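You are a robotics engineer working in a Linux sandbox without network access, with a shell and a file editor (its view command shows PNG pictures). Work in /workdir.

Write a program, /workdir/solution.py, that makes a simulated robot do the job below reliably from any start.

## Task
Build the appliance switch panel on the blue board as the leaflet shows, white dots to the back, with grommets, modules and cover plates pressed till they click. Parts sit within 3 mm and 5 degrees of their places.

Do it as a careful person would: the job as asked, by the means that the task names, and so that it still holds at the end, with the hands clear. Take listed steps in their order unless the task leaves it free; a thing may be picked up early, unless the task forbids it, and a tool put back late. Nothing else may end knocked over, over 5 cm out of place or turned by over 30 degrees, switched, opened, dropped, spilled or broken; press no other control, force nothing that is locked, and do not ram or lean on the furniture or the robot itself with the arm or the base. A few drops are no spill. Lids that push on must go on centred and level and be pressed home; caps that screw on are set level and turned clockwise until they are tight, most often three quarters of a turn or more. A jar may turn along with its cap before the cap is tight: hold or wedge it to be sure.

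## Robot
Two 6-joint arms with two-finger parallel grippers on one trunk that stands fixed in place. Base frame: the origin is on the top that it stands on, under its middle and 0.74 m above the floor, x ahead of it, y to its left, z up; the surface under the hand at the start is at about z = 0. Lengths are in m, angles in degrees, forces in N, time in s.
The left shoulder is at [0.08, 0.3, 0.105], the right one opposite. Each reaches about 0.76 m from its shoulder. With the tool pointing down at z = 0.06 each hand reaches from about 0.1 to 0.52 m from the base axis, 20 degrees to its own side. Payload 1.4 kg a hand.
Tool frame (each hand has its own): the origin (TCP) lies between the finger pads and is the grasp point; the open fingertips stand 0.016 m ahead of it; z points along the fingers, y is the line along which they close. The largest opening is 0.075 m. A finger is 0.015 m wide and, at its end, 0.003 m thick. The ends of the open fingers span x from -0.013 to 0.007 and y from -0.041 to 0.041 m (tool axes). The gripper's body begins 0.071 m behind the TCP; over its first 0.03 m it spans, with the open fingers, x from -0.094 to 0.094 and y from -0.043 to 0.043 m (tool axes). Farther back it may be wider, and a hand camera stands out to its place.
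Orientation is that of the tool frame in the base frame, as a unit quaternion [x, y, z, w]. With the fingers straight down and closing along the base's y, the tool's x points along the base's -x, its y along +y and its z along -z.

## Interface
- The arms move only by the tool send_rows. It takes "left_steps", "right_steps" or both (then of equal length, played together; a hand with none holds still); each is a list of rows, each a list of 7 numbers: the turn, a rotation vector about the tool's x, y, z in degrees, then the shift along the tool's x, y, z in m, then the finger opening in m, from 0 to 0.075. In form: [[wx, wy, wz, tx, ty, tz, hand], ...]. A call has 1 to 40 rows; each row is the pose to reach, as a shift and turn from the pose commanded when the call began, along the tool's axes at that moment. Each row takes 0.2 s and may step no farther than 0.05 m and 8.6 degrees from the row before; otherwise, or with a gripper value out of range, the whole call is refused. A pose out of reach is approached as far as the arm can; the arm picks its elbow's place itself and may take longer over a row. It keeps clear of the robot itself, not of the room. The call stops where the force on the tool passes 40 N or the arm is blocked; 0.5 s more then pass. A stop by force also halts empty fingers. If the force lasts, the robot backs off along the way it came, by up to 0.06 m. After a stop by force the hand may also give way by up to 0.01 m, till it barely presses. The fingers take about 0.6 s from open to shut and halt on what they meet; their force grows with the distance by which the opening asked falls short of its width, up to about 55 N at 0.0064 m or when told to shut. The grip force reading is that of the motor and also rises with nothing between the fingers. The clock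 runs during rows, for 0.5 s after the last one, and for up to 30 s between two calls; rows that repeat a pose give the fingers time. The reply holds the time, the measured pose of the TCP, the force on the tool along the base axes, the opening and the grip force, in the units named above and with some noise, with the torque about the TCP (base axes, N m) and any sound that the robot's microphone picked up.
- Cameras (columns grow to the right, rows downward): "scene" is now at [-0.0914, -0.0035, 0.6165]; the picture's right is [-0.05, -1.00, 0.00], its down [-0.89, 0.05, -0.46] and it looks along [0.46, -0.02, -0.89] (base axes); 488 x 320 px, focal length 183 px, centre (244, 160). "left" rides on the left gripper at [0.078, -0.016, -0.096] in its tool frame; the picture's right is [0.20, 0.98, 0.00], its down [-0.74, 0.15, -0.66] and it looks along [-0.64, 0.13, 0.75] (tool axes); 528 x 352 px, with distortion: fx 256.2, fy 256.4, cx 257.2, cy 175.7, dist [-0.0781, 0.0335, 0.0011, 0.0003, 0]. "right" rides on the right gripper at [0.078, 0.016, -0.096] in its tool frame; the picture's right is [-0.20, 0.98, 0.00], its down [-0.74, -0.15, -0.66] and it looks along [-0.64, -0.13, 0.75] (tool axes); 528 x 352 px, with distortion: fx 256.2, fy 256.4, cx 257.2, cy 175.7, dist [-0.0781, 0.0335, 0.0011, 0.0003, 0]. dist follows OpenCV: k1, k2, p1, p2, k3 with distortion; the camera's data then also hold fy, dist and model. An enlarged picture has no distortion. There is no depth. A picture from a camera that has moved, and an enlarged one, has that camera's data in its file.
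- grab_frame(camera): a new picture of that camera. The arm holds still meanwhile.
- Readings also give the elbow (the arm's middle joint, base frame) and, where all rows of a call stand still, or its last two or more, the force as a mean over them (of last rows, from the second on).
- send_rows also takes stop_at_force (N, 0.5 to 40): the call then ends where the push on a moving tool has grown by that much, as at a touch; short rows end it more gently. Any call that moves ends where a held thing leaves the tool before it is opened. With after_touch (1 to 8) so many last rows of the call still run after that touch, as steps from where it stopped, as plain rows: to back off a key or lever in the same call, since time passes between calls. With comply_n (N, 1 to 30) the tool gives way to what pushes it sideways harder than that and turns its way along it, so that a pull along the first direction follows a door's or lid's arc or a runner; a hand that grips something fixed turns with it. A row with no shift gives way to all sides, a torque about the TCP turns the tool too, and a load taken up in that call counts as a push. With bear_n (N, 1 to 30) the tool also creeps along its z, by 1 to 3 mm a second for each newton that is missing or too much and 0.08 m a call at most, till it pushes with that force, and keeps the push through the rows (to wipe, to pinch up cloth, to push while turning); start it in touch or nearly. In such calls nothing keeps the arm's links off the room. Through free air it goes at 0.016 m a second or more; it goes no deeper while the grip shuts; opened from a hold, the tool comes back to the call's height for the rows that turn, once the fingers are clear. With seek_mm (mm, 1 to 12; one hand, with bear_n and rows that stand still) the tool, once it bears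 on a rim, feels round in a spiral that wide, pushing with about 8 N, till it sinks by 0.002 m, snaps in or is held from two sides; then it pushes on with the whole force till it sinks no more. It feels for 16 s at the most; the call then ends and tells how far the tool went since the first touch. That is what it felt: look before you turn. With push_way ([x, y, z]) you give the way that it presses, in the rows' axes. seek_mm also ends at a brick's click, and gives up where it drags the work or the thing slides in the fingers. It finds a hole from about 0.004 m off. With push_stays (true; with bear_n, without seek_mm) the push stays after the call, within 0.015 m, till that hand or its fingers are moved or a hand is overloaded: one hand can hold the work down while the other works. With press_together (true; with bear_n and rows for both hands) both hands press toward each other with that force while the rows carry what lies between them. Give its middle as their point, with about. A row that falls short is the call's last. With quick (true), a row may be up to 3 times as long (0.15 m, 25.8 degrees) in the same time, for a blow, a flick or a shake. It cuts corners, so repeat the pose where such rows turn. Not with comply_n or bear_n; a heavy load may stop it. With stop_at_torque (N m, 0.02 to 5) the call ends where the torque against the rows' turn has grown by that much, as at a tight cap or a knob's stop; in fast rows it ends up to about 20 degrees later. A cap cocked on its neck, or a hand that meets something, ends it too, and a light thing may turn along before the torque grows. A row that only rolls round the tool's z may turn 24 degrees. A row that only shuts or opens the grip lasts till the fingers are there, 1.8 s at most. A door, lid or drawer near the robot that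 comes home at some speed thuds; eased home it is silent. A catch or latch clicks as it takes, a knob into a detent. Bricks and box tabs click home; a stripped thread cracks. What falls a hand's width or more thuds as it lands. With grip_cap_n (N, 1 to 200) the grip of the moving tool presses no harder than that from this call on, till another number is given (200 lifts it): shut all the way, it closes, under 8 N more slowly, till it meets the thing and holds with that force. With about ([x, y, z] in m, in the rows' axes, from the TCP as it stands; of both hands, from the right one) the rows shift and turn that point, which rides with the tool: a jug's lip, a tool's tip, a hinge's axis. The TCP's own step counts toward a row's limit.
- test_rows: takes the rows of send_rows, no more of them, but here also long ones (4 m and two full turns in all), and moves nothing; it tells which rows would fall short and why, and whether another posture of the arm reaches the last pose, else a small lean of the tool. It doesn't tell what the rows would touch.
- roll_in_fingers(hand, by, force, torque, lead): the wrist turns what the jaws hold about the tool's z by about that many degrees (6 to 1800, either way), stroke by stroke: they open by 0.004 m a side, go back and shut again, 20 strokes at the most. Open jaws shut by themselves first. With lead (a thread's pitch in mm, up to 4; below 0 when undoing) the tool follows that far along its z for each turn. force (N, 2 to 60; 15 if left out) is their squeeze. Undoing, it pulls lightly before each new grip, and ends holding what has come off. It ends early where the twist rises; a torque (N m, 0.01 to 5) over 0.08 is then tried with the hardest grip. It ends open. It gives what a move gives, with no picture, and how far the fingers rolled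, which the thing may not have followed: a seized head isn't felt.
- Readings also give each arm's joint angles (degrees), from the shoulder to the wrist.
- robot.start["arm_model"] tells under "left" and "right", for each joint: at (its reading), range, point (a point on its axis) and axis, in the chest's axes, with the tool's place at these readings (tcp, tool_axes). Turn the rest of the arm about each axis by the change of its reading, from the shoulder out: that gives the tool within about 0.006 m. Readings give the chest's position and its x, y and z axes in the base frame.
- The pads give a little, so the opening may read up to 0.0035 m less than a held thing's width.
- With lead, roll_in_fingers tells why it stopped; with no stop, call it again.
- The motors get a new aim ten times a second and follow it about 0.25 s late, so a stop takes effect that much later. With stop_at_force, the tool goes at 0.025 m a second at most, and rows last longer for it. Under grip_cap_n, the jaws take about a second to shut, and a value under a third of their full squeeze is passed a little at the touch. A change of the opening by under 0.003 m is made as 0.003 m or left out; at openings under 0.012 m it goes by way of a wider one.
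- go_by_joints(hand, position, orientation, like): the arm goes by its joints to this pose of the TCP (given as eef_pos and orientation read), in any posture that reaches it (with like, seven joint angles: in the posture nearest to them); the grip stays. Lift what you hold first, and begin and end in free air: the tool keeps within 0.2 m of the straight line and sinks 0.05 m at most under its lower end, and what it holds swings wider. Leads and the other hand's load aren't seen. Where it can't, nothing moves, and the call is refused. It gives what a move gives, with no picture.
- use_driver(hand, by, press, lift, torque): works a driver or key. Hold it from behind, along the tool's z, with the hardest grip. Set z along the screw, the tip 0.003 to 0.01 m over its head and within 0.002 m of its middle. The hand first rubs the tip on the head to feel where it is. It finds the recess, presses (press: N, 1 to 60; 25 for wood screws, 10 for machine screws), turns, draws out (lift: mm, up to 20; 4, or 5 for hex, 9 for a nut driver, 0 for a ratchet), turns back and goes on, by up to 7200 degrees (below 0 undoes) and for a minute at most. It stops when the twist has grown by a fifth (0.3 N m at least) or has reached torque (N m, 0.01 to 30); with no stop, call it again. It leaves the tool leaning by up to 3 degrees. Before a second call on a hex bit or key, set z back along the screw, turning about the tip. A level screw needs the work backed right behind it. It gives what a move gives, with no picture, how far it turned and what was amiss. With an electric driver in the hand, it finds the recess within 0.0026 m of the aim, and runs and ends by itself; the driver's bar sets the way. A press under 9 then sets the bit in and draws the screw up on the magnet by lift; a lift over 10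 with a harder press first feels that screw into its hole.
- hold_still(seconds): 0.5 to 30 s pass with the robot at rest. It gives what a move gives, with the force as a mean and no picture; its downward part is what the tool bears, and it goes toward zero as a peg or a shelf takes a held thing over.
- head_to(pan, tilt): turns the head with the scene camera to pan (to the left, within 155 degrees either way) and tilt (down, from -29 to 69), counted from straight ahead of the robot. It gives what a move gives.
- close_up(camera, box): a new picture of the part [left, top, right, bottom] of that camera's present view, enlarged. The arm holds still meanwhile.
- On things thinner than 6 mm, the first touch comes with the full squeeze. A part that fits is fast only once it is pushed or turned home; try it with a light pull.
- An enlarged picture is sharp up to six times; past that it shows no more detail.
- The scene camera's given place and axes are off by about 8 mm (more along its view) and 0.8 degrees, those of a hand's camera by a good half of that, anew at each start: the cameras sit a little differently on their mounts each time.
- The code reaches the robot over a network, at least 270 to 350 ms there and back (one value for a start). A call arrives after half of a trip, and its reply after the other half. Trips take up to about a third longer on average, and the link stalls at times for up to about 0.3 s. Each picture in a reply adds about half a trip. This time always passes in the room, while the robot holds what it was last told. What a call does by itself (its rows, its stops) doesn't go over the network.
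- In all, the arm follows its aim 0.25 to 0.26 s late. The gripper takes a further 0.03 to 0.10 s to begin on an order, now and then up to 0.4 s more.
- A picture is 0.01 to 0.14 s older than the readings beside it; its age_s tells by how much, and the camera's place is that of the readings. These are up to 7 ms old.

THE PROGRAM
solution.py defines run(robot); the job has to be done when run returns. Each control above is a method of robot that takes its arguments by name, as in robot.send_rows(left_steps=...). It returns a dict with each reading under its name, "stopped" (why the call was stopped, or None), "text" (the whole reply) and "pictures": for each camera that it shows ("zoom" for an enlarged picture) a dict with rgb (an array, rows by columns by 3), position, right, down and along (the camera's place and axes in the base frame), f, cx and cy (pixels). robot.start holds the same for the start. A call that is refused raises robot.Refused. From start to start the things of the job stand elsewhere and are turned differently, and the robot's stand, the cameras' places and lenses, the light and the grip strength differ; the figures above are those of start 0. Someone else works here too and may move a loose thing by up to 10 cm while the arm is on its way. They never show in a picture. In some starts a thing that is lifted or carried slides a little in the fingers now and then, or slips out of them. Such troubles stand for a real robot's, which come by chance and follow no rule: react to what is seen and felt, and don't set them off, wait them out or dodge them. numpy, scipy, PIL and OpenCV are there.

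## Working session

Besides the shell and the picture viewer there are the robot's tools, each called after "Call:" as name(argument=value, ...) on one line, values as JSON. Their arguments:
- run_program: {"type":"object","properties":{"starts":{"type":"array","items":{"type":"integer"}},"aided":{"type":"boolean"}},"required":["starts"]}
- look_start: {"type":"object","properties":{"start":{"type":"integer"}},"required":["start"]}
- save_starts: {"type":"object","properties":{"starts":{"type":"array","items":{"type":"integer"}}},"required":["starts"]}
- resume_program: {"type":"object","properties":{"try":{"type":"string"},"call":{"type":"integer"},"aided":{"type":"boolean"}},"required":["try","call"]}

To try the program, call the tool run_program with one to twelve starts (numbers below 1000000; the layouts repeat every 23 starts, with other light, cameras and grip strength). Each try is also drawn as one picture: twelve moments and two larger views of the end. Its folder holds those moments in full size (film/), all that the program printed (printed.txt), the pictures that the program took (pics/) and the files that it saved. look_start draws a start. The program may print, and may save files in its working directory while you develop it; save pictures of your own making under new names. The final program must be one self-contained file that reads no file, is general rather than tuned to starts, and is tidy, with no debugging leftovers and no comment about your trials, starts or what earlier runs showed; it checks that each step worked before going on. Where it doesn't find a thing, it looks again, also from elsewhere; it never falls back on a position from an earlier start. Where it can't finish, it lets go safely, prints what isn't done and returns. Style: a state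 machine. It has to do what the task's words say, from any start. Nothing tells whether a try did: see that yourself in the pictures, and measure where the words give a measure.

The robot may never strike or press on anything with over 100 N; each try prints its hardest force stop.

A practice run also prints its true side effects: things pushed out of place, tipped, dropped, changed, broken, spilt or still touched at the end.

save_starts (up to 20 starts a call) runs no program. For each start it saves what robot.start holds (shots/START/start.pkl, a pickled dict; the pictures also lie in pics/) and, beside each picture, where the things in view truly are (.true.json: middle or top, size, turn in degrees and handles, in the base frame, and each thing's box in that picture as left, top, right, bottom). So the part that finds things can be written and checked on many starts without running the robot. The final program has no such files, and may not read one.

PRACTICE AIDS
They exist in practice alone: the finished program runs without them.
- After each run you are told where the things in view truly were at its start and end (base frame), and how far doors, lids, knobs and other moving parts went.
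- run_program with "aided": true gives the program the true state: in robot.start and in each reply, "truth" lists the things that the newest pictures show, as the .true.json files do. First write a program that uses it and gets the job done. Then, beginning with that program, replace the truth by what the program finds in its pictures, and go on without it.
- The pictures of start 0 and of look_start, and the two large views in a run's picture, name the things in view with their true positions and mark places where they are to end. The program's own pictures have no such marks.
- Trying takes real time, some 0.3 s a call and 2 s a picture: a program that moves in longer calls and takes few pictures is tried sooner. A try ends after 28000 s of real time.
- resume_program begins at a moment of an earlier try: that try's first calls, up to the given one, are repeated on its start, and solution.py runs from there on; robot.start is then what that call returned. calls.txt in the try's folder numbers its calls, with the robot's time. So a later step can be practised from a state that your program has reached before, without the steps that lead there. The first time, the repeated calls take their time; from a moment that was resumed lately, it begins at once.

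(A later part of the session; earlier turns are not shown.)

```bash
cd /workdir; cat src/50_arm*; cat dev/ev.py dev/brief.py dev/lg.py dev/sh.py dev/trace.py
```

```text
# ---------------------------------------------------------------- arm

JOINTS = [0, 1, 3, 4, 5, 6]
PLAY = 0.12 * DEG           # how far the first joint trails its reading
WOBBLE = spread(0.12, 0.12, 0.5, 0.5)
STIFFNESS = 1e3 * np.array([80, 88, 84, 15, 14, 12])        # of the joints, in N mm a radian
TOUCH = 6.0                 # the upright force, in N, that tells of a touch
WIDE_OPEN = 75.0
CLOSE_IN = 215.0            # within this distance of its foot or the head's post, the arm may meet the robot
LEAST_BEND = 30 * DEG       # of the elbow; straighter than this, the arm follows its aim badly
PICTURE = (528, 352)


class Setback(Exception):
    """A step didn't work out; the job has to look and choose anew."""


class NoWay(Setback):
    """The arm has stayed where it was, as it has no free way to its goal."""


def camera_reading(picture):
    axes = Rotation.from_matrix(np.c_[picture['right'], picture['down'], picture['along']])
    return frame(axes.as_matrix(), 1e3 * np.asarray(picture['position']))


class Linkage:
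    """An arm's kinematics as read, and as they truly are with the errors learnt so far."""

    def __init__(self, start, side, belief):
        model, chest = start['arm_model'][side], np.array(start['chest position'])
        self.zero = np.radians(model['at'])[JOINTS]
        self.limits = np.radians(model['range'])[JOINTS]
        self.limits[2, 0] = LEAST_BEND
        self.axes = np.array(model['axis'])[JOINTS]
        self.axes /= norm(self.axes, axis=1, keepdims=True)
        self.points = 1e3 * (np.array(model['point'])[JOINTS] + chest)
        self.base = self.points[0] * (1, 1, 0)
        self.home = frame(Rotation.from_matrix(np.transpose(model['tool_axes'])).as_matrix(), 1e3 * (model['tcp'] + chest))
        self.errors = np.zeros((4, 6))      # joint offsets, sag for each mm of lever, base twist, tool twist
        deviations = np.r_[[1.5 * DEG] * 6, [0.003 * DEG] * 6, spread(0.7, 0.3, 4, 4), spread(0.7, 0.7, 2, 2)]
        self.belief, self.slot = belief, belief.add(deviations, self.correct)
        self.joints = self.zero
        self.play = np.zeros(6)

    def correct(self, change):
        self.errors += change.reshape(4, 6)

    def as_read(self, joints):
        """The tool's pose, and its twist for a turn of each joint."""
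        pose, axes, points = np.eye(4), [], []
        for axis, point, angle in zip(self.axes, self.points, joints - self.zero):
            axes.append(pose[:3, :3] @ axis)
            points.append(apply(pose, point))
            turned = rotation(axis * angle)
            pose = pose @ frame(turned, point - turned @ point)
        pose = pose @ self.home
        return pose, np.c_[axes @ pose[:3, :3], np.cross(axes, pose[:3, 3] - points) @ pose[:3, :3]].T

    def levers(self, joints):
        """The lever of the hand's weight about each joint."""
        pose, slopes = self.as_read(joints)
        return -pose[2, :3] @ (slopes[3:] + np.cross(slopes[:3].T, (0, 0, -100)).T)

    def truly(self, joints):
        offsets, sag, base, tool = self.errors
        pose, slopes = self.as_read(joints + offsets + sag * self.levers(joints))
        return shift(*self.base) @ from_twist(base) @ shift(*-self.base) @ pose @ from_twist(tool), slopes

    @property
    def pose(self):
        return self.truly(self.joints - self.play)[0]

    def slopes(self):
        pose, by_joint = self.truly(self.joints)
        slopes = np.zeros((6, len(self.belief.cov)))
        by_base = adjoint(inv(pose) @ shift(*self.base))
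        slopes[:, self.slot] = np.c_[by_joint, by_joint * self.levers(self.joints), by_base, np.eye(6)]
        return slopes

    def read(self, pose, near):
        """The joint readings that go with this reading of the tool; failing those, the ones given as near."""
        joints = self.invert(self.as_read, pose, near)
        return near if joints is None else joints

    @staticmethod
    def invert(model, goal, joints):
        for _ in range(16):
            pose, slopes = model(joints)
            error = to_twist(inv(pose) @ goal)
            if np.abs(error * (100, 100, 100, 1, 1, 1)).max() < 0.01:
                return joints
            step = np.linalg.lstsq(slopes, error, rcond=None)[0]
            joints = joints + step * min(1, 0.5 / np.abs(step).max())
        return None

    def solve(self, goal, margin=3):
        """The joint readings that put the tool at this pose, or None if it is out of reach."""
        x, y, _ = self.outward(goal)
        bearing = np.arctan2(y, x) / DEG
        roll = (bearing - heading(goal)) % 360 - 180
        mirror = np.sign(self.axes[0, 2])
        joints = self.invert(self.truly, goal, np.radians([mirror * bearing, 15, 90, 60, 90, mirror * roll]))
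        if joints is not None and (np.abs(joints - self.limits.mean(1)) < np.ptp(self.limits, axis=1) / 2 - margin * DEG).all():
            return joints
        return None

    def outward(self, pose):
        """The level vector from the arm's foot to this pose."""
        return (pose[:3, 3] - self.base) * (1, 1, 0)

    def lifted(self, pose, rise):
        """The pose raised; close in, it also draws away from the arm's foot, the more so if the fingers point there."""
        distance = norm(self.outward(pose))
        way = self.outward(pose) / distance
        away = max(np.interp(rise, (0, 32, 160), (0, 8, 136)), -rise * pose[:3, 2] @ way)
        return shift(*way * np.clip(CLOSE_IN - distance, 0, away)) @ raised(pose, rise)

    def solve_leaning(self, goal, pivot=TIPS):
        """As solve, with the fingers leaning outward, about a point of the tool, as far as the reach demands."""
        axis = np.cross(self.outward(goal), (0, 0, 1))
        pivot = apply(goal, pivot)
        for lean in (0, 1, 2, 3, 4, 6, 8, 10, 13, 16, 20, 25, 30, 36, 43):
            joints = self.solve(shift(*pivot) @ frame(rotation(axis / norm(axis) * lean * DEG)) @ shift(*-pivot) @ goal)
            if joints is not None:
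                return joints
        return None


class Arm:
    """One arm with its gripper and camera."""

    def __init__(self, robot, side, belief):
        self.robot, self.side, self.belief = robot, side, belief
        self.linkage = Linkage(robot.start, side, belief)
        self.hand = Body(belief, self.linkage, np.eye(4), WOBBLE)
        self.reply = robot.start
        self.aim = self.reading
        self.linkage.joints = self.linkage.read(self.aim, self.linkage.zero)
        picture = robot.start['pictures'][side]
        self.camera = Body(belief, self.hand, inv(self.aim) @ camera_reading(picture), spread(0.6, 0.6, 5, 5))
        self.lens = View(picture)
        self.asked = WIDE_OPEN
        self.calibrated = False
        self.sounds = []

    @property
    def reading(self):
        axes = Rotation.from_quat(self.reply[self.side + '_orientation']).as_matrix()
        return frame(axes, 1e3 * np.array(self.reply[self.side + '_eef_pos']))

    @property
    def opening(self):
        return 1e3 * self.reply[self.side + '_opening']

    @property
    def touching(self):
        return abs(self.reply[self.side + '_contact_force'][2]) > TOUCH

    @property
    def joints(self):
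        return self.linkage.joints

    def note(self, reply):
        """Takes in the reply to a move."""
        self.reply, linkage = reply, self.linkage
        self.sounds += re.findall(r'snap|click|pop', str(reply.get('heard')))
        joints = linkage.read(self.reading, np.radians(reply[self.side + '_joint angles'])[JOINTS])
        moved = joints - linkage.joints
        linkage.joints = joints
        linkage.play[0] = np.clip(linkage.play[0] + moved[0], -PLAY, PLAY)
        keep = np.exp(-np.abs(moved).max() / (6 * DEG))
        self.hand.offset = from_twist(keep * to_twist(self.hand.offset))
        self.belief.fade(self.hand.slot, WOBBLE, keep)

    def rows(self, poses):
        rows, turned = [], np.zeros(3)
        for pose in poses:
            twist = to_twist(inv(self.aim) @ pose)
            way = twist[:3] / DEG
            turned = min(way, way - 360 * way / (norm(way) + 1e-9), key=lambda choice: norm(choice - turned))
            rows.append(np.r_[turned, twist[3:] / 1e3, min(self.asked, WIDE_OPEN) / 1e3].tolist())
        return {self.side + '_steps': rows}

    def allows(self, path):
        """Whether the arm, with its fingers as they are now, keeps clear of itself at all these joint readings."""
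        poses = [self.linkage.as_read(joints)[0] for joints in path]
        way_there = [self.linkage.as_read(joints)[0] for joints in np.linspace(self.joints, path[0], 8)[1:-1]]
        text = self.robot.test_rows(**self.rows(way_there + poses))['text']
        last_short = re.search(r'fall short: row [\d, ]*?(\d+) \(', text)
        return last_short is None or int(last_short[1]) <= len(way_there)

    def send(self, poses):
        """Runs through these poses, as read. True if nothing stopped it."""
        for first in range(0, len(poses), 40):
            batch = poses[first:first + 40]
            self.note(self.robot.send_rows(**self.rows(batch)))
            if self.reply['stopped'] or 'out of reach' in self.reply['text']:
                self.aim = self.reading
                return False
            self.aim = batch[-1]
        return True

    @property
    def lead(self):
        """How far the joints' command is ahead of them."""
        return self.linkage.read(self.aim, self.joints) - self.joints

    def command(self, path, pace):
        """Commands these joint angles one after the other, by at most pace mm a row."""
        limits = self.linkage.limits + (0.5 * DEG, -0.5 * DEG)
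        poses = []
        for start, end in itertools.pairwise([self.joints + self.lead, *np.clip(path, *limits.T)]):
            for count in itertools.count(1):
                leg = [self.linkage.as_read(joints)[0] for joints in np.linspace(start, end, count + 1)]
                if all((np.array(apart(*pair)) < (pace, 8)).all() for pair in itertools.pairwise(leg)):
                    break
            poses += leg[1:]
        return self.send(poses)

    def travel(self, path, pace=35.0):
        """Goes through these joint readings, in free air."""
        if path and not self.command(np.array(path) + self.linkage.play, pace):
            raise Setback(f'the arm was stopped on its way ({self.reply["stopped"]})')

    def push(self, force=0.0, point=np.zeros(3)):
        """Stays where it is and pushes straight down on a point; with no force, it lets up."""
        pose, slopes = self.linkage.truly(self.joints)
        down = -force * pose[2, :3]
        torques = slopes.T @ np.r_[np.cross(apply(inv(pose), point), down), down]
        return self.command([self.joints + torques / STIFFNESS] * 3, pace=4)

    def move(self, goal, pace=6.0):
        """Takes the hand straight to a pose nearby; the command keeps its lead over the arm."""
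        start, ahead = self.hand.pose, inv(self.hand.offset)
        twist = to_twist(inv(start) @ goal)
        count = max(int(max(norm(twist[3:]) / pace, norm(twist[:3]) / (4 * DEG))) + 1, 3)
        path = [self.joints]
        for share in np.arange(1, count + 1) / count:
            path.append(self.linkage.invert(self.linkage.truly, start @ from_twist(share * twist) @ ahead, path[-1]))
            if path[-1] is None:
                raise Setback('the hand cannot reach its place')
        return self.command(np.array(path[1:]) + self.lead + self.linkage.play, pace)

    def reach(self, goal, limits, pace=6.0):
        """Moves till the joints' friction leaves the hand within these limits. False if it meets something."""
        for _ in range(7):
            if within(off(self.hand.pose, goal), limits):
                break
            if not self.move(goal, pace) or self.touching and not within(off(self.hand.pose, goal), limits):
                return False
        return True

    def attainable(self, goal):
        """This pose of the hand, leaning as far as the reach demands."""
        joints = self.linkage.solve_leaning(goal @ inv(self.hand.offset))
        if joints is None:
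            raise Setback('the hand cannot reach its place')
        return self.linkage.truly(joints)[0] @ self.hand.offset

    def grip(self, opening):
        self.asked = opening
        if not self.send([self.aim] * 5):
            self.send([self.aim] * 5)

    def snap(self, points=None):
        """A picture, enlarged to show these points if any are given."""
        size = np.array(PICTURE)
        middle, zoom = size / 2, 1
        if points is not None:
            pixels = np.clip(self.lens.project(apply(inv(self.camera.pose), points)), 0, size)
            zoom = np.clip((size / (np.ptp(pixels, axis=0) + 24)).min(), 1, 4)
            middle = np.clip((pixels.min(0) + pixels.max(0)) / 2, size / zoom / 2, size - size / zoom / 2)
        box = np.rint(np.r_[middle - size / zoom / 2, middle + size / zoom / 2]).astype(int).tolist()
        return View(self.robot.close_up(camera=self.side, box=box)['pictures']['zoom'])

    def calibrate(self):
        """Finds where the camera sits on the hand, from the open fingers in its picture."""
        self.grip(WIDE_OPEN)
        fingers = hand_shape(round(self.opening, 1))
        view = self.snap(apply(self.hand.pose, fingers.edges.reshape(-1, 3)))
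        for _ in range(2):
            pose, _, cov = self.hand.seen_from(self.camera)
            match = view.match(fingers, pose, cov, [])
            self.calibrated = match.support > 0.6
            if self.calibrated:
                self.hand.observe(self.camera, match)
        self.grip(0)
"""ev.py run [starts]: only the unusual lines"""
import sys,subprocess,glob,re
ss=sys.argv[2:] or sorted((d.split('start')[1] for d in glob.glob(f'/workdir/runs/{sys.argv[1]}_*')),key=int)
for s in ss:
    print('==',s); n=0
    for l in subprocess.run(['python3','brief.py',f'{sys.argv[1]}:{s}'],capture_output=True,text=True).stdout.split('\n'):
        if '<' in l or 'RELAY' in l and 'cover' not in l or 'LEFT' in l:
            l=re.sub(r'c\(o\d+ x0.0 z0.0 r0\)|\d+:rec |\d+:sea ?|\(right hand\)|>> |in row \d+ ','',l); l=re.sub(r'<(\w+): the arm was stopped on its way \(.*?\)>',r'<\1 stop>',l).replace('the held thing left the tool','LEFT-TOOL')
            n+=1
            if n<8: print(re.sub(r' +',' ',l)[:420])
"""brief.py run [from to]: compact trace"""
import sys,glob,re
from sh import rundir
d=rundir(sys.argv[1]); out=''; a,b=(map(int,sys.argv[2:4]) if len(sys.argv)>2 else (0,99999)); i=0; prev=''
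for l in open(d+'/trace.txt'):
    l=l.rstrip(); m=re.match(r'\[(\d+) t\d+\] (\w+) *(.*)',l); w=re.match(r' +(\d+) \[(.*?)\]',l)
    if m: i=int(m[1])
    if not a<=i<=b or l.startswith(('....','Not done')) or 'missing []' in l: continue
    if m:
        if m[2]=='approach': out+='\n%d %s'%(i,m[3].replace(' side 0','').replace(' lean 0',''))
        elif m[2]=='carry':
            v=[float(x) for x in re.findall(r'-?[\d.]+',m[3])]; out+=' c(o%.0f x%.1f z%.1f r%.0f)'%(v[0],v[4],v[6],max(map(abs,v[1:4])))
        elif m[2]=='release': out+=' F%.0f'%float(re.findall(r'-?[\d.]+',m[3])[-1])
        elif m[2] not in('choose','grasp','press','check'): out+=' %d:%s'%(i,m[2][:3])
        prev=m[2]
    elif w:
        v=[float(x) for x in w[2].split()]
        out+='.' if prev=='align' else ' (%.1f %.1f %.1f)'%tuple(v[3:])
    elif 'heard' in l and '|' not in l: out+=' '+l.split('heard:')[1].strip().upper()
    else: out+=' <'+re.sub(r' +',' ',l.replace('right hand out of reach, approached as far as the arm can','OOR').replace('; the commanded pose is now the measured one','')).strip()[:130]+'>'
print(re.sub(r' +',' ',out))
from dbg import *
st,L=load(rundir(sys.argv[1]).split('/')[-1]); a,b=map(int,sys.argv[2].split(':'))
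for i in range(a,b):
    n,k,r,tag=L[i]
    if 'right_eef_pos' not in r: continue
    s=k.get('right_steps'); o={x:y for x,y in k.items() if 'steps' not in x and x!='push_way'}
    print(i,tag,n,len(s) if s else '',(np.array(s[-1])*([1]*3+[1e3]*4)).round(1) if s else '',o or '','t%.1f'%r['clock'],np.array(r['right_eef_pos'])*1e3,'F',np.array(r['right_contact_force']),'o%.1f'%(r['right_opening']*1e3),'g',r['right_grip_force'],r['stopped'] or '')
if len(sys.argv)>3: print(L[int(sys.argv[3])][2]['text'],L[int(sys.argv[3])][2].keys())
"""sh.py run cols scale [tags or indices or a:b] -> pics/m.png"""
import sys,pickle,glob,numpy as np,cv2
from PIL import Image
def rundir(d): return sorted(glob.glob('/workdir/runs/*'))[-1] if d=='last' else sorted(glob.glob('/workdir/runs/'+(d.replace(':','_start') if ':' in d else d if '_' in d else d+'_*')))[-1]
class Lazy(dict):
    def __missing__(s,k):
        assert k=='rgb'; return np.array(Image.open(s['file']))[...,:3]
def load(d):
    d=rundir(d); st,L=pickle.load(open(d+'/log.pkl','rb')); Z=[r for n,k,r,t in L if n=='close_up']
    fs=sorted(glob.glob(d+'/pics/*zoom.png'),key=lambda f:int(f.split('/')[-1].split('_')[0]))
    for r,f in zip(Z[::-1],fs[::-1]): r['pictures']['zoom']=Lazy(r['pictures']['zoom'],file=f)
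    return st,L
def mont(ims,cols,k=1,out='m'):
    w,h=int(528*k),int(352*k); M=np.zeros((h*((len(ims)+cols-1)//cols),w*cols,3),np.uint8)
    for i,m in enumerate(ims): M[i//cols*h:][:h,i%cols*w:][:,:w]=cv2.resize(m,(w,h),interpolation=cv2.INTER_AREA if m.shape[1]>w else cv2.INTER_CUBIC)
    Image.fromarray(M).save(f'/workdir/pics/{out}.png')
if __name__=='__main__':
    st,L=load(sys.argv[1]); sel=sys.argv[4:]; ims=[]
    for i,(n,k,r,tag) in enumerate(L):
        if n=='close_up' and(tag in sel or str(i) in sel or any(':' in s and int(s.split(':')[0])<=i<int(s.split(':')[1]) for s in sel)):
            m=r['pictures']['zoom']['rgb'].copy(); cv2.putText(m,str(i),(4,22),0,.7,(255,0,255),2); ims.append(m)
    mont(ims,int(sys.argv[2]),float(sys.argv[3])); print(len(ims))
_STOP=globals().get('_STOP',17); _RESUME=globals().get('_RESUME')
def _trace(J,robot):
    for st in State:
        n=st.name.lower()
        if hasattr(J,n):
            def w(f=getattr(J,n),n=n):
                robot.tag=n
                if n=='choose' and len(J.fitted)>=_STOP: return State.FINISH
                if n in('choose','recover','search'): robot.chk[len(robot.log),n]=_dump(J)
                x=''
                if n=='approach': g=J.plan.grip; x='%s at %s side %d lean %d%s%s'%(J.part,J.part.pose[:3,3].round(),heading(g.hold),np.degrees(np.arccos(-g.hold[2,2])),'' if J.plan.on_board else ' RELAY','' if J.arm is J.fitter else ' LEFT')+(' FALLEN t%.0f w%.0f pick%.0f put%.0f ->t%.0f %s'%(tilt(J.part.pose),g.width,lean_of(J.part.pose@g.hold),lean_of(J.plan.goal@g.hold),tilt(J.plan.goal),J.plan.goal[:2,3].round()) if J.part.fallen else '')
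                if n=='carry': x='open %.1f in hand %s'%(J.arm.opening,off(J.present_grip.hold,J.plan.grip.hold)*_U)
                if n=='release': x='F %s'%[round(max(l[2].get('right_contact_force',[0,0,0])[2] for l in robot.log[-3:]))]
                print('[%d t%.0f] %s %s'%(len(robot.log),J.arm.reply['clock'],n,x))
                r=f()
                if n=='search': print('   missing',[str(t) for t in J.world.missing()])
                return r
            setattr(J,n,w)
    def watch(f=J.watch):
        e=f(); s=[x['r'][3] for x in _FITS if x['i']==len(robot.log)-1][::2]
        print('     %d'%(len(robot.log)-1),e*_U,'F',np.array(J.arm.reply['right_contact_force']),np.array(s)); return e
    J.watch=watch
    if '_meddle' in globals(): _meddle(J,robot)
_print=print
def print(*a):
    with open('trace.txt','a') as f: _print(*a,file=f)
def run(robot):
    robot=Rec(robot)
    try:
        if _RESUME: J=_load(_b64.b85decode(_RESUME[1]),robot); state=State[_RESUME[0].upper()]
        else: J=Job(robot); state=State.PREPARE
        _trace(J,robot); J.run(state); _print('fitted',len(J.fitted),'calls',len(robot.log))
    finally: robot.save()

def _best(s,h,f=Hunt.best):
    r=f(s,h); print('L%d '%(len(_REC[0].log)-1)+(' '.join('%.2f t%.0f'%(l.score,tilt(l.pose)) for l in r[:3])+' @%d,%d,%d'%tuple(apply(r[0].pose,s.shape.middle)) if r else '-')); return r
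Hunt.best=_best
```

```bash
cd /workdir; ls runs | tail -20; python3 dev/ev.py 034 60 62 2>&1 | cut -c1-220 | head -120
```

```text
033_start50
033_start51
033_start52
033_start53
033_start54
033_start55
033_start56
033_start57
034_start58
034_start59
034_start60
034_start61
034_start62
034_start63
034_start64
034_start65
034_start72
034_start73
034_start76
034_start80
== 60
== 62
```

```bash
cd /workdir/dev; export OMP_NUM_THREADS=1; python3 brief.py 034:60 | cut -c1-900 | head -60; echo ======; python3 brief.py 034:62 | cut -c1-900 | head -40
```

```text
 0:pre 2:sea
80 black grommet at [ 126. -455. 0.] c(o25 x-0.4 z0.0 r0) 94:ali... 99:ins (-0.1 -0.0 1.5) SNAP F14
112 black grommet at [ 490. -173. -0.] side 119 c(o26 x0.7 z-0.9 r0) 135:ali... 144:ins (0.2 -0.0 1.3) SNAP F21
161 steel yoke at [138. 2. 0.] c(o50 x0.3 z-0.9 r0) 178:ali... 188:ins (-0.4 -0.4 0.1) F6 (-0.2 -0.3 0.2)
201 steel yoke at [274. 88. -0.] c(o50 x-0.9 z0.7 r0) 224:ali... 229:ins (-0.7 0.6 0.5) F5 (-0.4 0.2 0.0)
240 red switch at [ 433. -359. 0.] side 180 lean 10 c(o35 x0.6 z0.5 r0) 260:ali... 272:ins (0.4 0.4 1.2) SNAP F20 <>> 284 OOR: row 1 (row 1: the arm can't take that pose from this posture; short by 0.0 m and 3.0 degrees)>
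289 green switch at [ 288. -287. -0.] c(o35 x0.8 z0.4 r0) 305:ali... 311:ins (1.4 0.7 0.9) POP <>> 328 stopped in row 4 (right hand): the force on the tool passed its limit at 40 N (the readings are from after the stop)> <PRESS: the green switch does not click> 330:rec 331:sea c(o35 x0.0 z0.0 r0) 334:ali. c(o35 x0.0 z0.0 r0) 338:ali... <ALIGN: the green switch does not get over its place> 347:rec 348:sea c(o35 x0.0 z0.0 r0) 351:ali.. <ALIGN: the green switch does not get over its place> 358:rec 359:sea c(o35 x0.0 z0.0 r0) 362:ali.. <ALIGN: the green switch does not get over its place> 370:rec 371:sea c(o35 x0.0 z0.0 r0) 374:ali.. <ALIGN: the green switch does not get over its place> 382:rec 383:sea c(o35 x0.0 z0.0 r0) 386:ali.. <ALIGN: the green switch does not get over its place> 393:rec 394:sea c(o35 x0.0 z0.0 r0) 397:ali.. <ALIGN: the green switch does not get over its place> 403:rec 
485 green switch at [ 390. -361. 0.] c(o35 x-0.4 z-0.1 r0) 502:ali... 508:ins (0.0 -1.1 20.1) <INSERT: the green switch has jammed> 516:rec 517:sea 517:giv c(o35 x0.0 z0.0 r0) 520:let 520:set 531:fin
======
 0:pre 2:sea
60 black grommet at [ 144. -446. 0.] c(o25 x-0.1 z-0.5 r0) 74:ali... 81:ins (0.3 -0.1 1.6) SNAP F15
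94 black grommet at [ 505. -196. -0.] side 119 c(o25 x0.4 z-0.3 r0) 113:ali.... 122:ins (-0.2 -0.2 1.3) SNAP F14
147 steel yoke at [104. 37. 0.] lean 6 <APPROACH: there is no free way> 147:rec 148:sea
161 steel yoke at [104. 37. 0.] lean 6 <APPROACH: there is no free way> 161:rec 162:sea 162:hun <L168 2.15 t1 @103,36,3> <L175 2.12 t0 @103,36,3> 177:sea
191 steel yoke at [104. 37. -0.] lean 6 <APPROACH: there is no free way> 191:rec 192:sea
206 steel yoke at [104. 37. -0.] lean 6 <APPROACH: there is no free way> 206:rec 207:sea
234 steel yoke at [103. 37. -0.] lean 10 <APPROACH: there is no free way> 234:rec 235:sea
249 steel yoke at [103. 37. -0.] lean 10 <APPROACH: there is no free way> 249:rec 250:sea 250:hun <L256 2.11 t1 @102,36,2> <L264 2.25 t1 @103,36,3> 266:sea
279 steel yoke at [104. 37. -0.] lean 10 <APPROACH: there is no free way> 279:rec 280:sea
293 steel yoke at [104. 37. -0.] lean 10 <APPROACH: there is no free way> 293:rec 294:sea
335 steel yoke at [103. 37. -0.] <APPROACH: there is no free way> 335:rec 336:sea
364 steel yoke at [103. 37. -0.] <APPROACH: there is no free way> 364:rec 365:sea 365:hun <L371 2.13 t1 @103,36,4> <L378 2.25 t1 @102,37,2> 380:sea
408 steel yoke at [103. 37. -0.] lean 6 <APPROACH: there is no free way> 408:rec 409:sea
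437 steel yoke at [103. 37. -0.] lean 6 <APPROACH: there is no free way> 437:rec 438:sea
479 steel yoke at [103. 37. -0.] <APPROACH: there is no free way> 479:rec 480:sea
508 steel yoke at [103. 37. -0.] <APPROACH: there is no free way> 508:rec 508:giv 508:let 508:fin
```

```bash
cd /workdir/dev; export OMP_NUM_THREADS=1; python3 lg.py 034:60 300:348 | cut -c1-220; python3 sh.py 034:60 3 1 259:350; cat dbg.py
```

```text
300 grasp send_rows 3 [ -0.    0.    0.   -0.    0.3 -10.2   0. ]  t484.1 [ 297.9 -283.6   49.6] F [-0.4 -0.2 -1.4] o35.2 g 60.0 
303 carry send_rows 3 [  0.    0.2  -0.1   5.7   5.7 -32.3   0. ]  t487.4 [ 291.2 -289.6   82.8] F [-1.   0.8 -0.9] o35.2 g 60.2 
304 carry send_rows 11 [  -0.4   -1.3    2.4 -158.2  -70.7  -30.7    0. ]  t490.5 [ 358.  -130.1  120.8] F [1.4 1.3 1.3] o35.2 g 60.1 
306 align send_rows 3 [-0.3 -0.1 -0.2 -7.2 -3.2  2.6  0. ]  t493.4 [ 359.5 -122.6  116.8] F [ 0.2 -0.8 -0.4] o35.2 g 59.7 
307 align send_rows 3 [ 0.3 -0.1  0.1  0.2 -1.9 -1.8  0. ]  t494.9 [ 361.6 -123.2  118.2] F [ 1.3  0.7 -0.8] o35.2 g 59.8 
309 align send_rows 3 [ 0.  -0.   0.1  0.6  0.2  7.9  0. ]  t497.9 [ 361.3 -122.6  110.9] F [0.7 0.4 0. ] o35.2 g 60.1 
311 insert send_rows 4 [ 0.1 -0.1  0.1  0.3 -0.1  7.8  0. ]  t501.2 [ 361.1 -122.8  102.6] F [ 0.5 -0.1  0.9] o35.2 g 59.8 
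312 insert send_rows 3 [ 0.1 -0.1 -0.   0.2 -0.3  5.1  0. ]  t502.8 [ 361.5 -122.7   98.2] F [-0.3 -0.6  0.6] o35.2 g 59.8 
313 insert send_rows 4 [ 0.  -0.1  0.   0.6  0.   6.4  0. ]  t504.4 [ 362.  -122.7   92.5] F [ 0.  -0.3 -0.3] o35.2 g 60.3 
314 insert send_rows 3 [ 0.  -0.1  0.1  0.8  0.5  0.6  0. ]  t505.9 [ 361.2 -123.2   89.4] F [0.3 0.  0.6] o35.2 g 59.9 
315 insert send_rows 3 [ 0.2  0.1  0.   0.4 -0.3 -2.4  0. ]  t507.4 [ 361.3 -123.7   89.6] F [ 1.1  0.6 -0.6] o35.2 g 59.9 
316 insert send_rows 3 [ 0.   0.1  0.1 -0.1 -0.2 -2.2  0. ]  t508.9 [ 361.1 -123.5   91. ] F [-0.6  0.1 -1.4] o35.2 g 60.0 
317 insert send_rows 3 [-0.   0.  -0.1 -0.3 -0.3  4.9  0. ]  t510.5 [ 361.6 -123.    90.5] F [ 0.2 -0.3 -0.2] o35.2 g 60.3 
318 insert send_rows 3 [-0.3  0.1 -0.2 -0.1  0.4  4.4  0. ]  t511.9 [ 362.  -123.4   86.9] F [-0.3 -1.2  0.8] o35.2 g 59.4 
319 insert send_rows 8 [-0.9  0.1  0.2  6.2  8.  17.9  0. ]  t514.4 [ 360.9 -123.9   86. ] F [ 0.4  1.9 10.1] o35.2 g 60.6 
321 press send_rows 5 [ 0.8 -1.2 -0.   1.6  4.4  6.8  0. ]  t517.9 [ 359.8 -124.2   86.7] F [ 1.   1.5 14.6] o35.2 g 60.0 
322 press send_rows 5 [ 0.4 -0.9 -0.1  2.8  7.   7.2  0. ]  t519.8 [ 358.8 -124.5   87. ] F [-0.1  2.8 18.1] o35.2 g 59.5 
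323 press send_rows 5 [-0.4 -0.5  0.   3.9  8.3  7.5  0. ]  t521.6 [ 357.8 -124.5   86.2] F [ 2.4  2.4 20.9] o35.2 g 60.0 
324 press send_rows 6 [-0.7 -0.3  0.2  4.9  9.9  8.7  0. ]  t523.7 [ 355.3 -125.7   85.3] F [ 0.6  1.5 24.9] o35.2 g 59.6 
325 press send_rows 7 [-1.2  0.3  0.3  7.4 13.1  8.5  0. ]  t526.0 [ 353.4 -126.4   82.3] F [-1.   0.5 25.8] o35.2 g 60.2 
326 press send_rows 7 [-1.7  0.5  0.3  7.6 13.  10.3  0. ]  t528.3 [ 352.1 -127.1   82.4] F [-0.7  0.7 30.2] o35.2 g 60.1 
327 press send_rows 7 [-1.6  0.5  0.6  8.8 14.   7.9  0. ]  t530.6 [ 350.  -127.7   82.1] F [-2.3  2.  36.1] o35.2 g 60.2 
328 press send_rows 8 [-1.9  0.9  0.2 10.2 16.7  8.6  0. ]  t532.2 [ 354.2 -126.6   93. ] F [-0.3  0.7  3.2] o35.2 g 60.1 stopped in row 4 (right hand): the force on the tool passed its limit at 40 N (the readings are fr
329 press send_rows 6 [-2.6  1.1  0.2  5.6 11.2  6.6  0. ]  t534.3 [ 353.9 -126.2   92.1] F [-0.3  0.   7.9] o35.2 g 59.7 
330 recover send_rows 6 [  2.3  -1.1  -0.2  -5.7 -10.3  -6.4   0. ]  t536.4 [ 354.4 -126.4   92.6] F [-0.1 -1.   5.8] o35.2 g 59.3 
332 carry send_rows 4 [  0.   -0.1   0.2 -13.4 -20.8 -59.6   0. ]  t538.9 [ 351.  -128.3  143.9] F [0.6 0.9 0.1] o35.2 g 59.8 
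333 carry send_rows 5 [-16.8  10.8   1.4   3.    0.2  25.5   0. ]  t540.8 [ 358.7 -125.4  121.2] F [-1.6  0.5 -0.5] o35.2 g 59.7 
336 carry send_rows 2 [ -0.4  -0.4  -0.2   1.5   3.3 -21.4   0. ]  t544.4 [ 355.  -126.8  138.3] F [ 0.   0.6 -1.1] o35.2 g 60.3 
337 carry send_rows 3 [ 2.4 -5.1 -0.3 -0.3 -3.1 21.8  0. ]  t545.8 [ 357.1 -125.8  120.2] F [1.4 1.  2.7] o35.2 g 59.8 
339 align send_rows 3 [ 2.3 -0.6 -0.2 -1.3 -4.9  2.8  0. ]  t548.6 [ 360.7 -125.4  117.8] F [1.1 0.1 0.8] o35.2 g 60.1 
341 align send_rows 3 [ 1.1  1.2  0.5 -4.3  0.4  2.2  0. ]  t551.5 [ 362.3 -122.1  117.4] F [ 0.8 -1.   0.2] o35.2 g 60.1 
342 align send_rows 3 [-0.6 -0.2 -0.  -1.4  2.2  1.1  0. ]  t552.9 [ 362.1 -121.6  116.9] F [ 0.7 -0.7  1.6] o35.2 g 60.1 
343 align send_rows 3 [-0.6 -0.2 -0.1 -0.9  2.   0.5  0. ]  t554.4 [ 361.7 -121.   116.9] F [ 0.3 -1.3  0.8] o35.2 g 59.6 
345 align send_rows 3 [-0.7 -0.4 -0.3  0.9  1.8  7.9  0. ]  t557.4 [ 362.6 -120.5  115.1] F [1.6 0.3 5.8] o35.2 g 59.4 
346 align send_rows 3 [-0.8 -0.1 -0.1  2.   2.3  5.9  0. ]  t559.0 [ 362.7 -121.9  114.6] F [-1.1 -1.2  6.6] o35.2 g 60.0 
347 recover send_rows 4 [ 0.8  0.8  0.6  4.3 -2.7 -3.2  0. ]  t560.7 [ 363.1 -122.7  114.7] F [-0.8  0.1  5.1] o35.2 g 60.2 
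16
import sys,pickle,time; sys.path.insert(0,'/workdir/dev')
from core import *
from sh import load,mont,rundir
np.set_printoptions(precision=2,suppress=True,linewidth=200)
U=np.r_[[1/DEG]*3,[1]*3]
def draw(view,items,scene=(),k=2,im=None):
    if im is None: im=cv2.resize((255*(view.rgb/255.)**.7).astype(np.uint8),None,fx=k,fy=k,interpolation=cv2.INTER_CUBIC)
    for sh,T in items:
        P,_,_=view.samples(sh,T,[s for s in scene if s[1] is not T])
        for x,y in np.round((view.project(P)+.5)*k-.5).astype(int): im[y,x]=(255,0,255); im[y,x+1]=(0,255,0); im[y+1,x]=(255,0,255); im[y+1,x+1]=(0,255,0)
    return im
class Fake:
    def __init__(s,run): s.start,s.log=load(run); s.i=0
    def __getattr__(s,n):
        def f(**k):
            while s.log[s.i][0]!=n: s.i+=1
            s.i+=1; s.last=s.log[s.i-1][2]; return s.last
        return f
import glob
KN={k.name:k for k in KINDS+(STAND,)}
def shape_of(n): return KN[n].shape if isinstance(n,str) else hand_shape(round(n,1))
def guess_name(f):
    n=f['shape']
    if isinstance(n,str) or 'calibrate' in f['by']: return n
    return {220:'board',50:'yoke',59:'cover',34.6:'module',0:'grommet',24.5:'carrier',297:'leaflet'}.get(round(n,1),n)
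KN['module']=FUSE
def fits(d):
    d=rundir(d); L=load(d.split('/')[-1])[1]; F=pickle.load(open(d+'/fits.pkl','rb')); V={}
    for f in F:
        f['pic']=list(L[f['i']][2]['pictures'].values())[0]; f['r']=Match(*f['r']); f['shape']=guess_name(f); f['sc']=[(shape_of(a),b) for a,b in f['scene']]; f['run']=d.split('/')[-1]
    return F
def job(run,i=None):
    """the job's state at the last checkpoint up to call i"""
    import core
    G=core.__dict__
    if '_load' not in G: exec(open('/workdir/dev/rec.py').read().replace('View.__init__,View.match=_init,_match',''),G)
    C=pickle.load(open(rundir(run)+'/chk.pkl','rb')); key=[k for k in C if i is None or k[0]<=i][-1]
    class R: Refused=KeyError
    return G['_load'](C[key],R())
```

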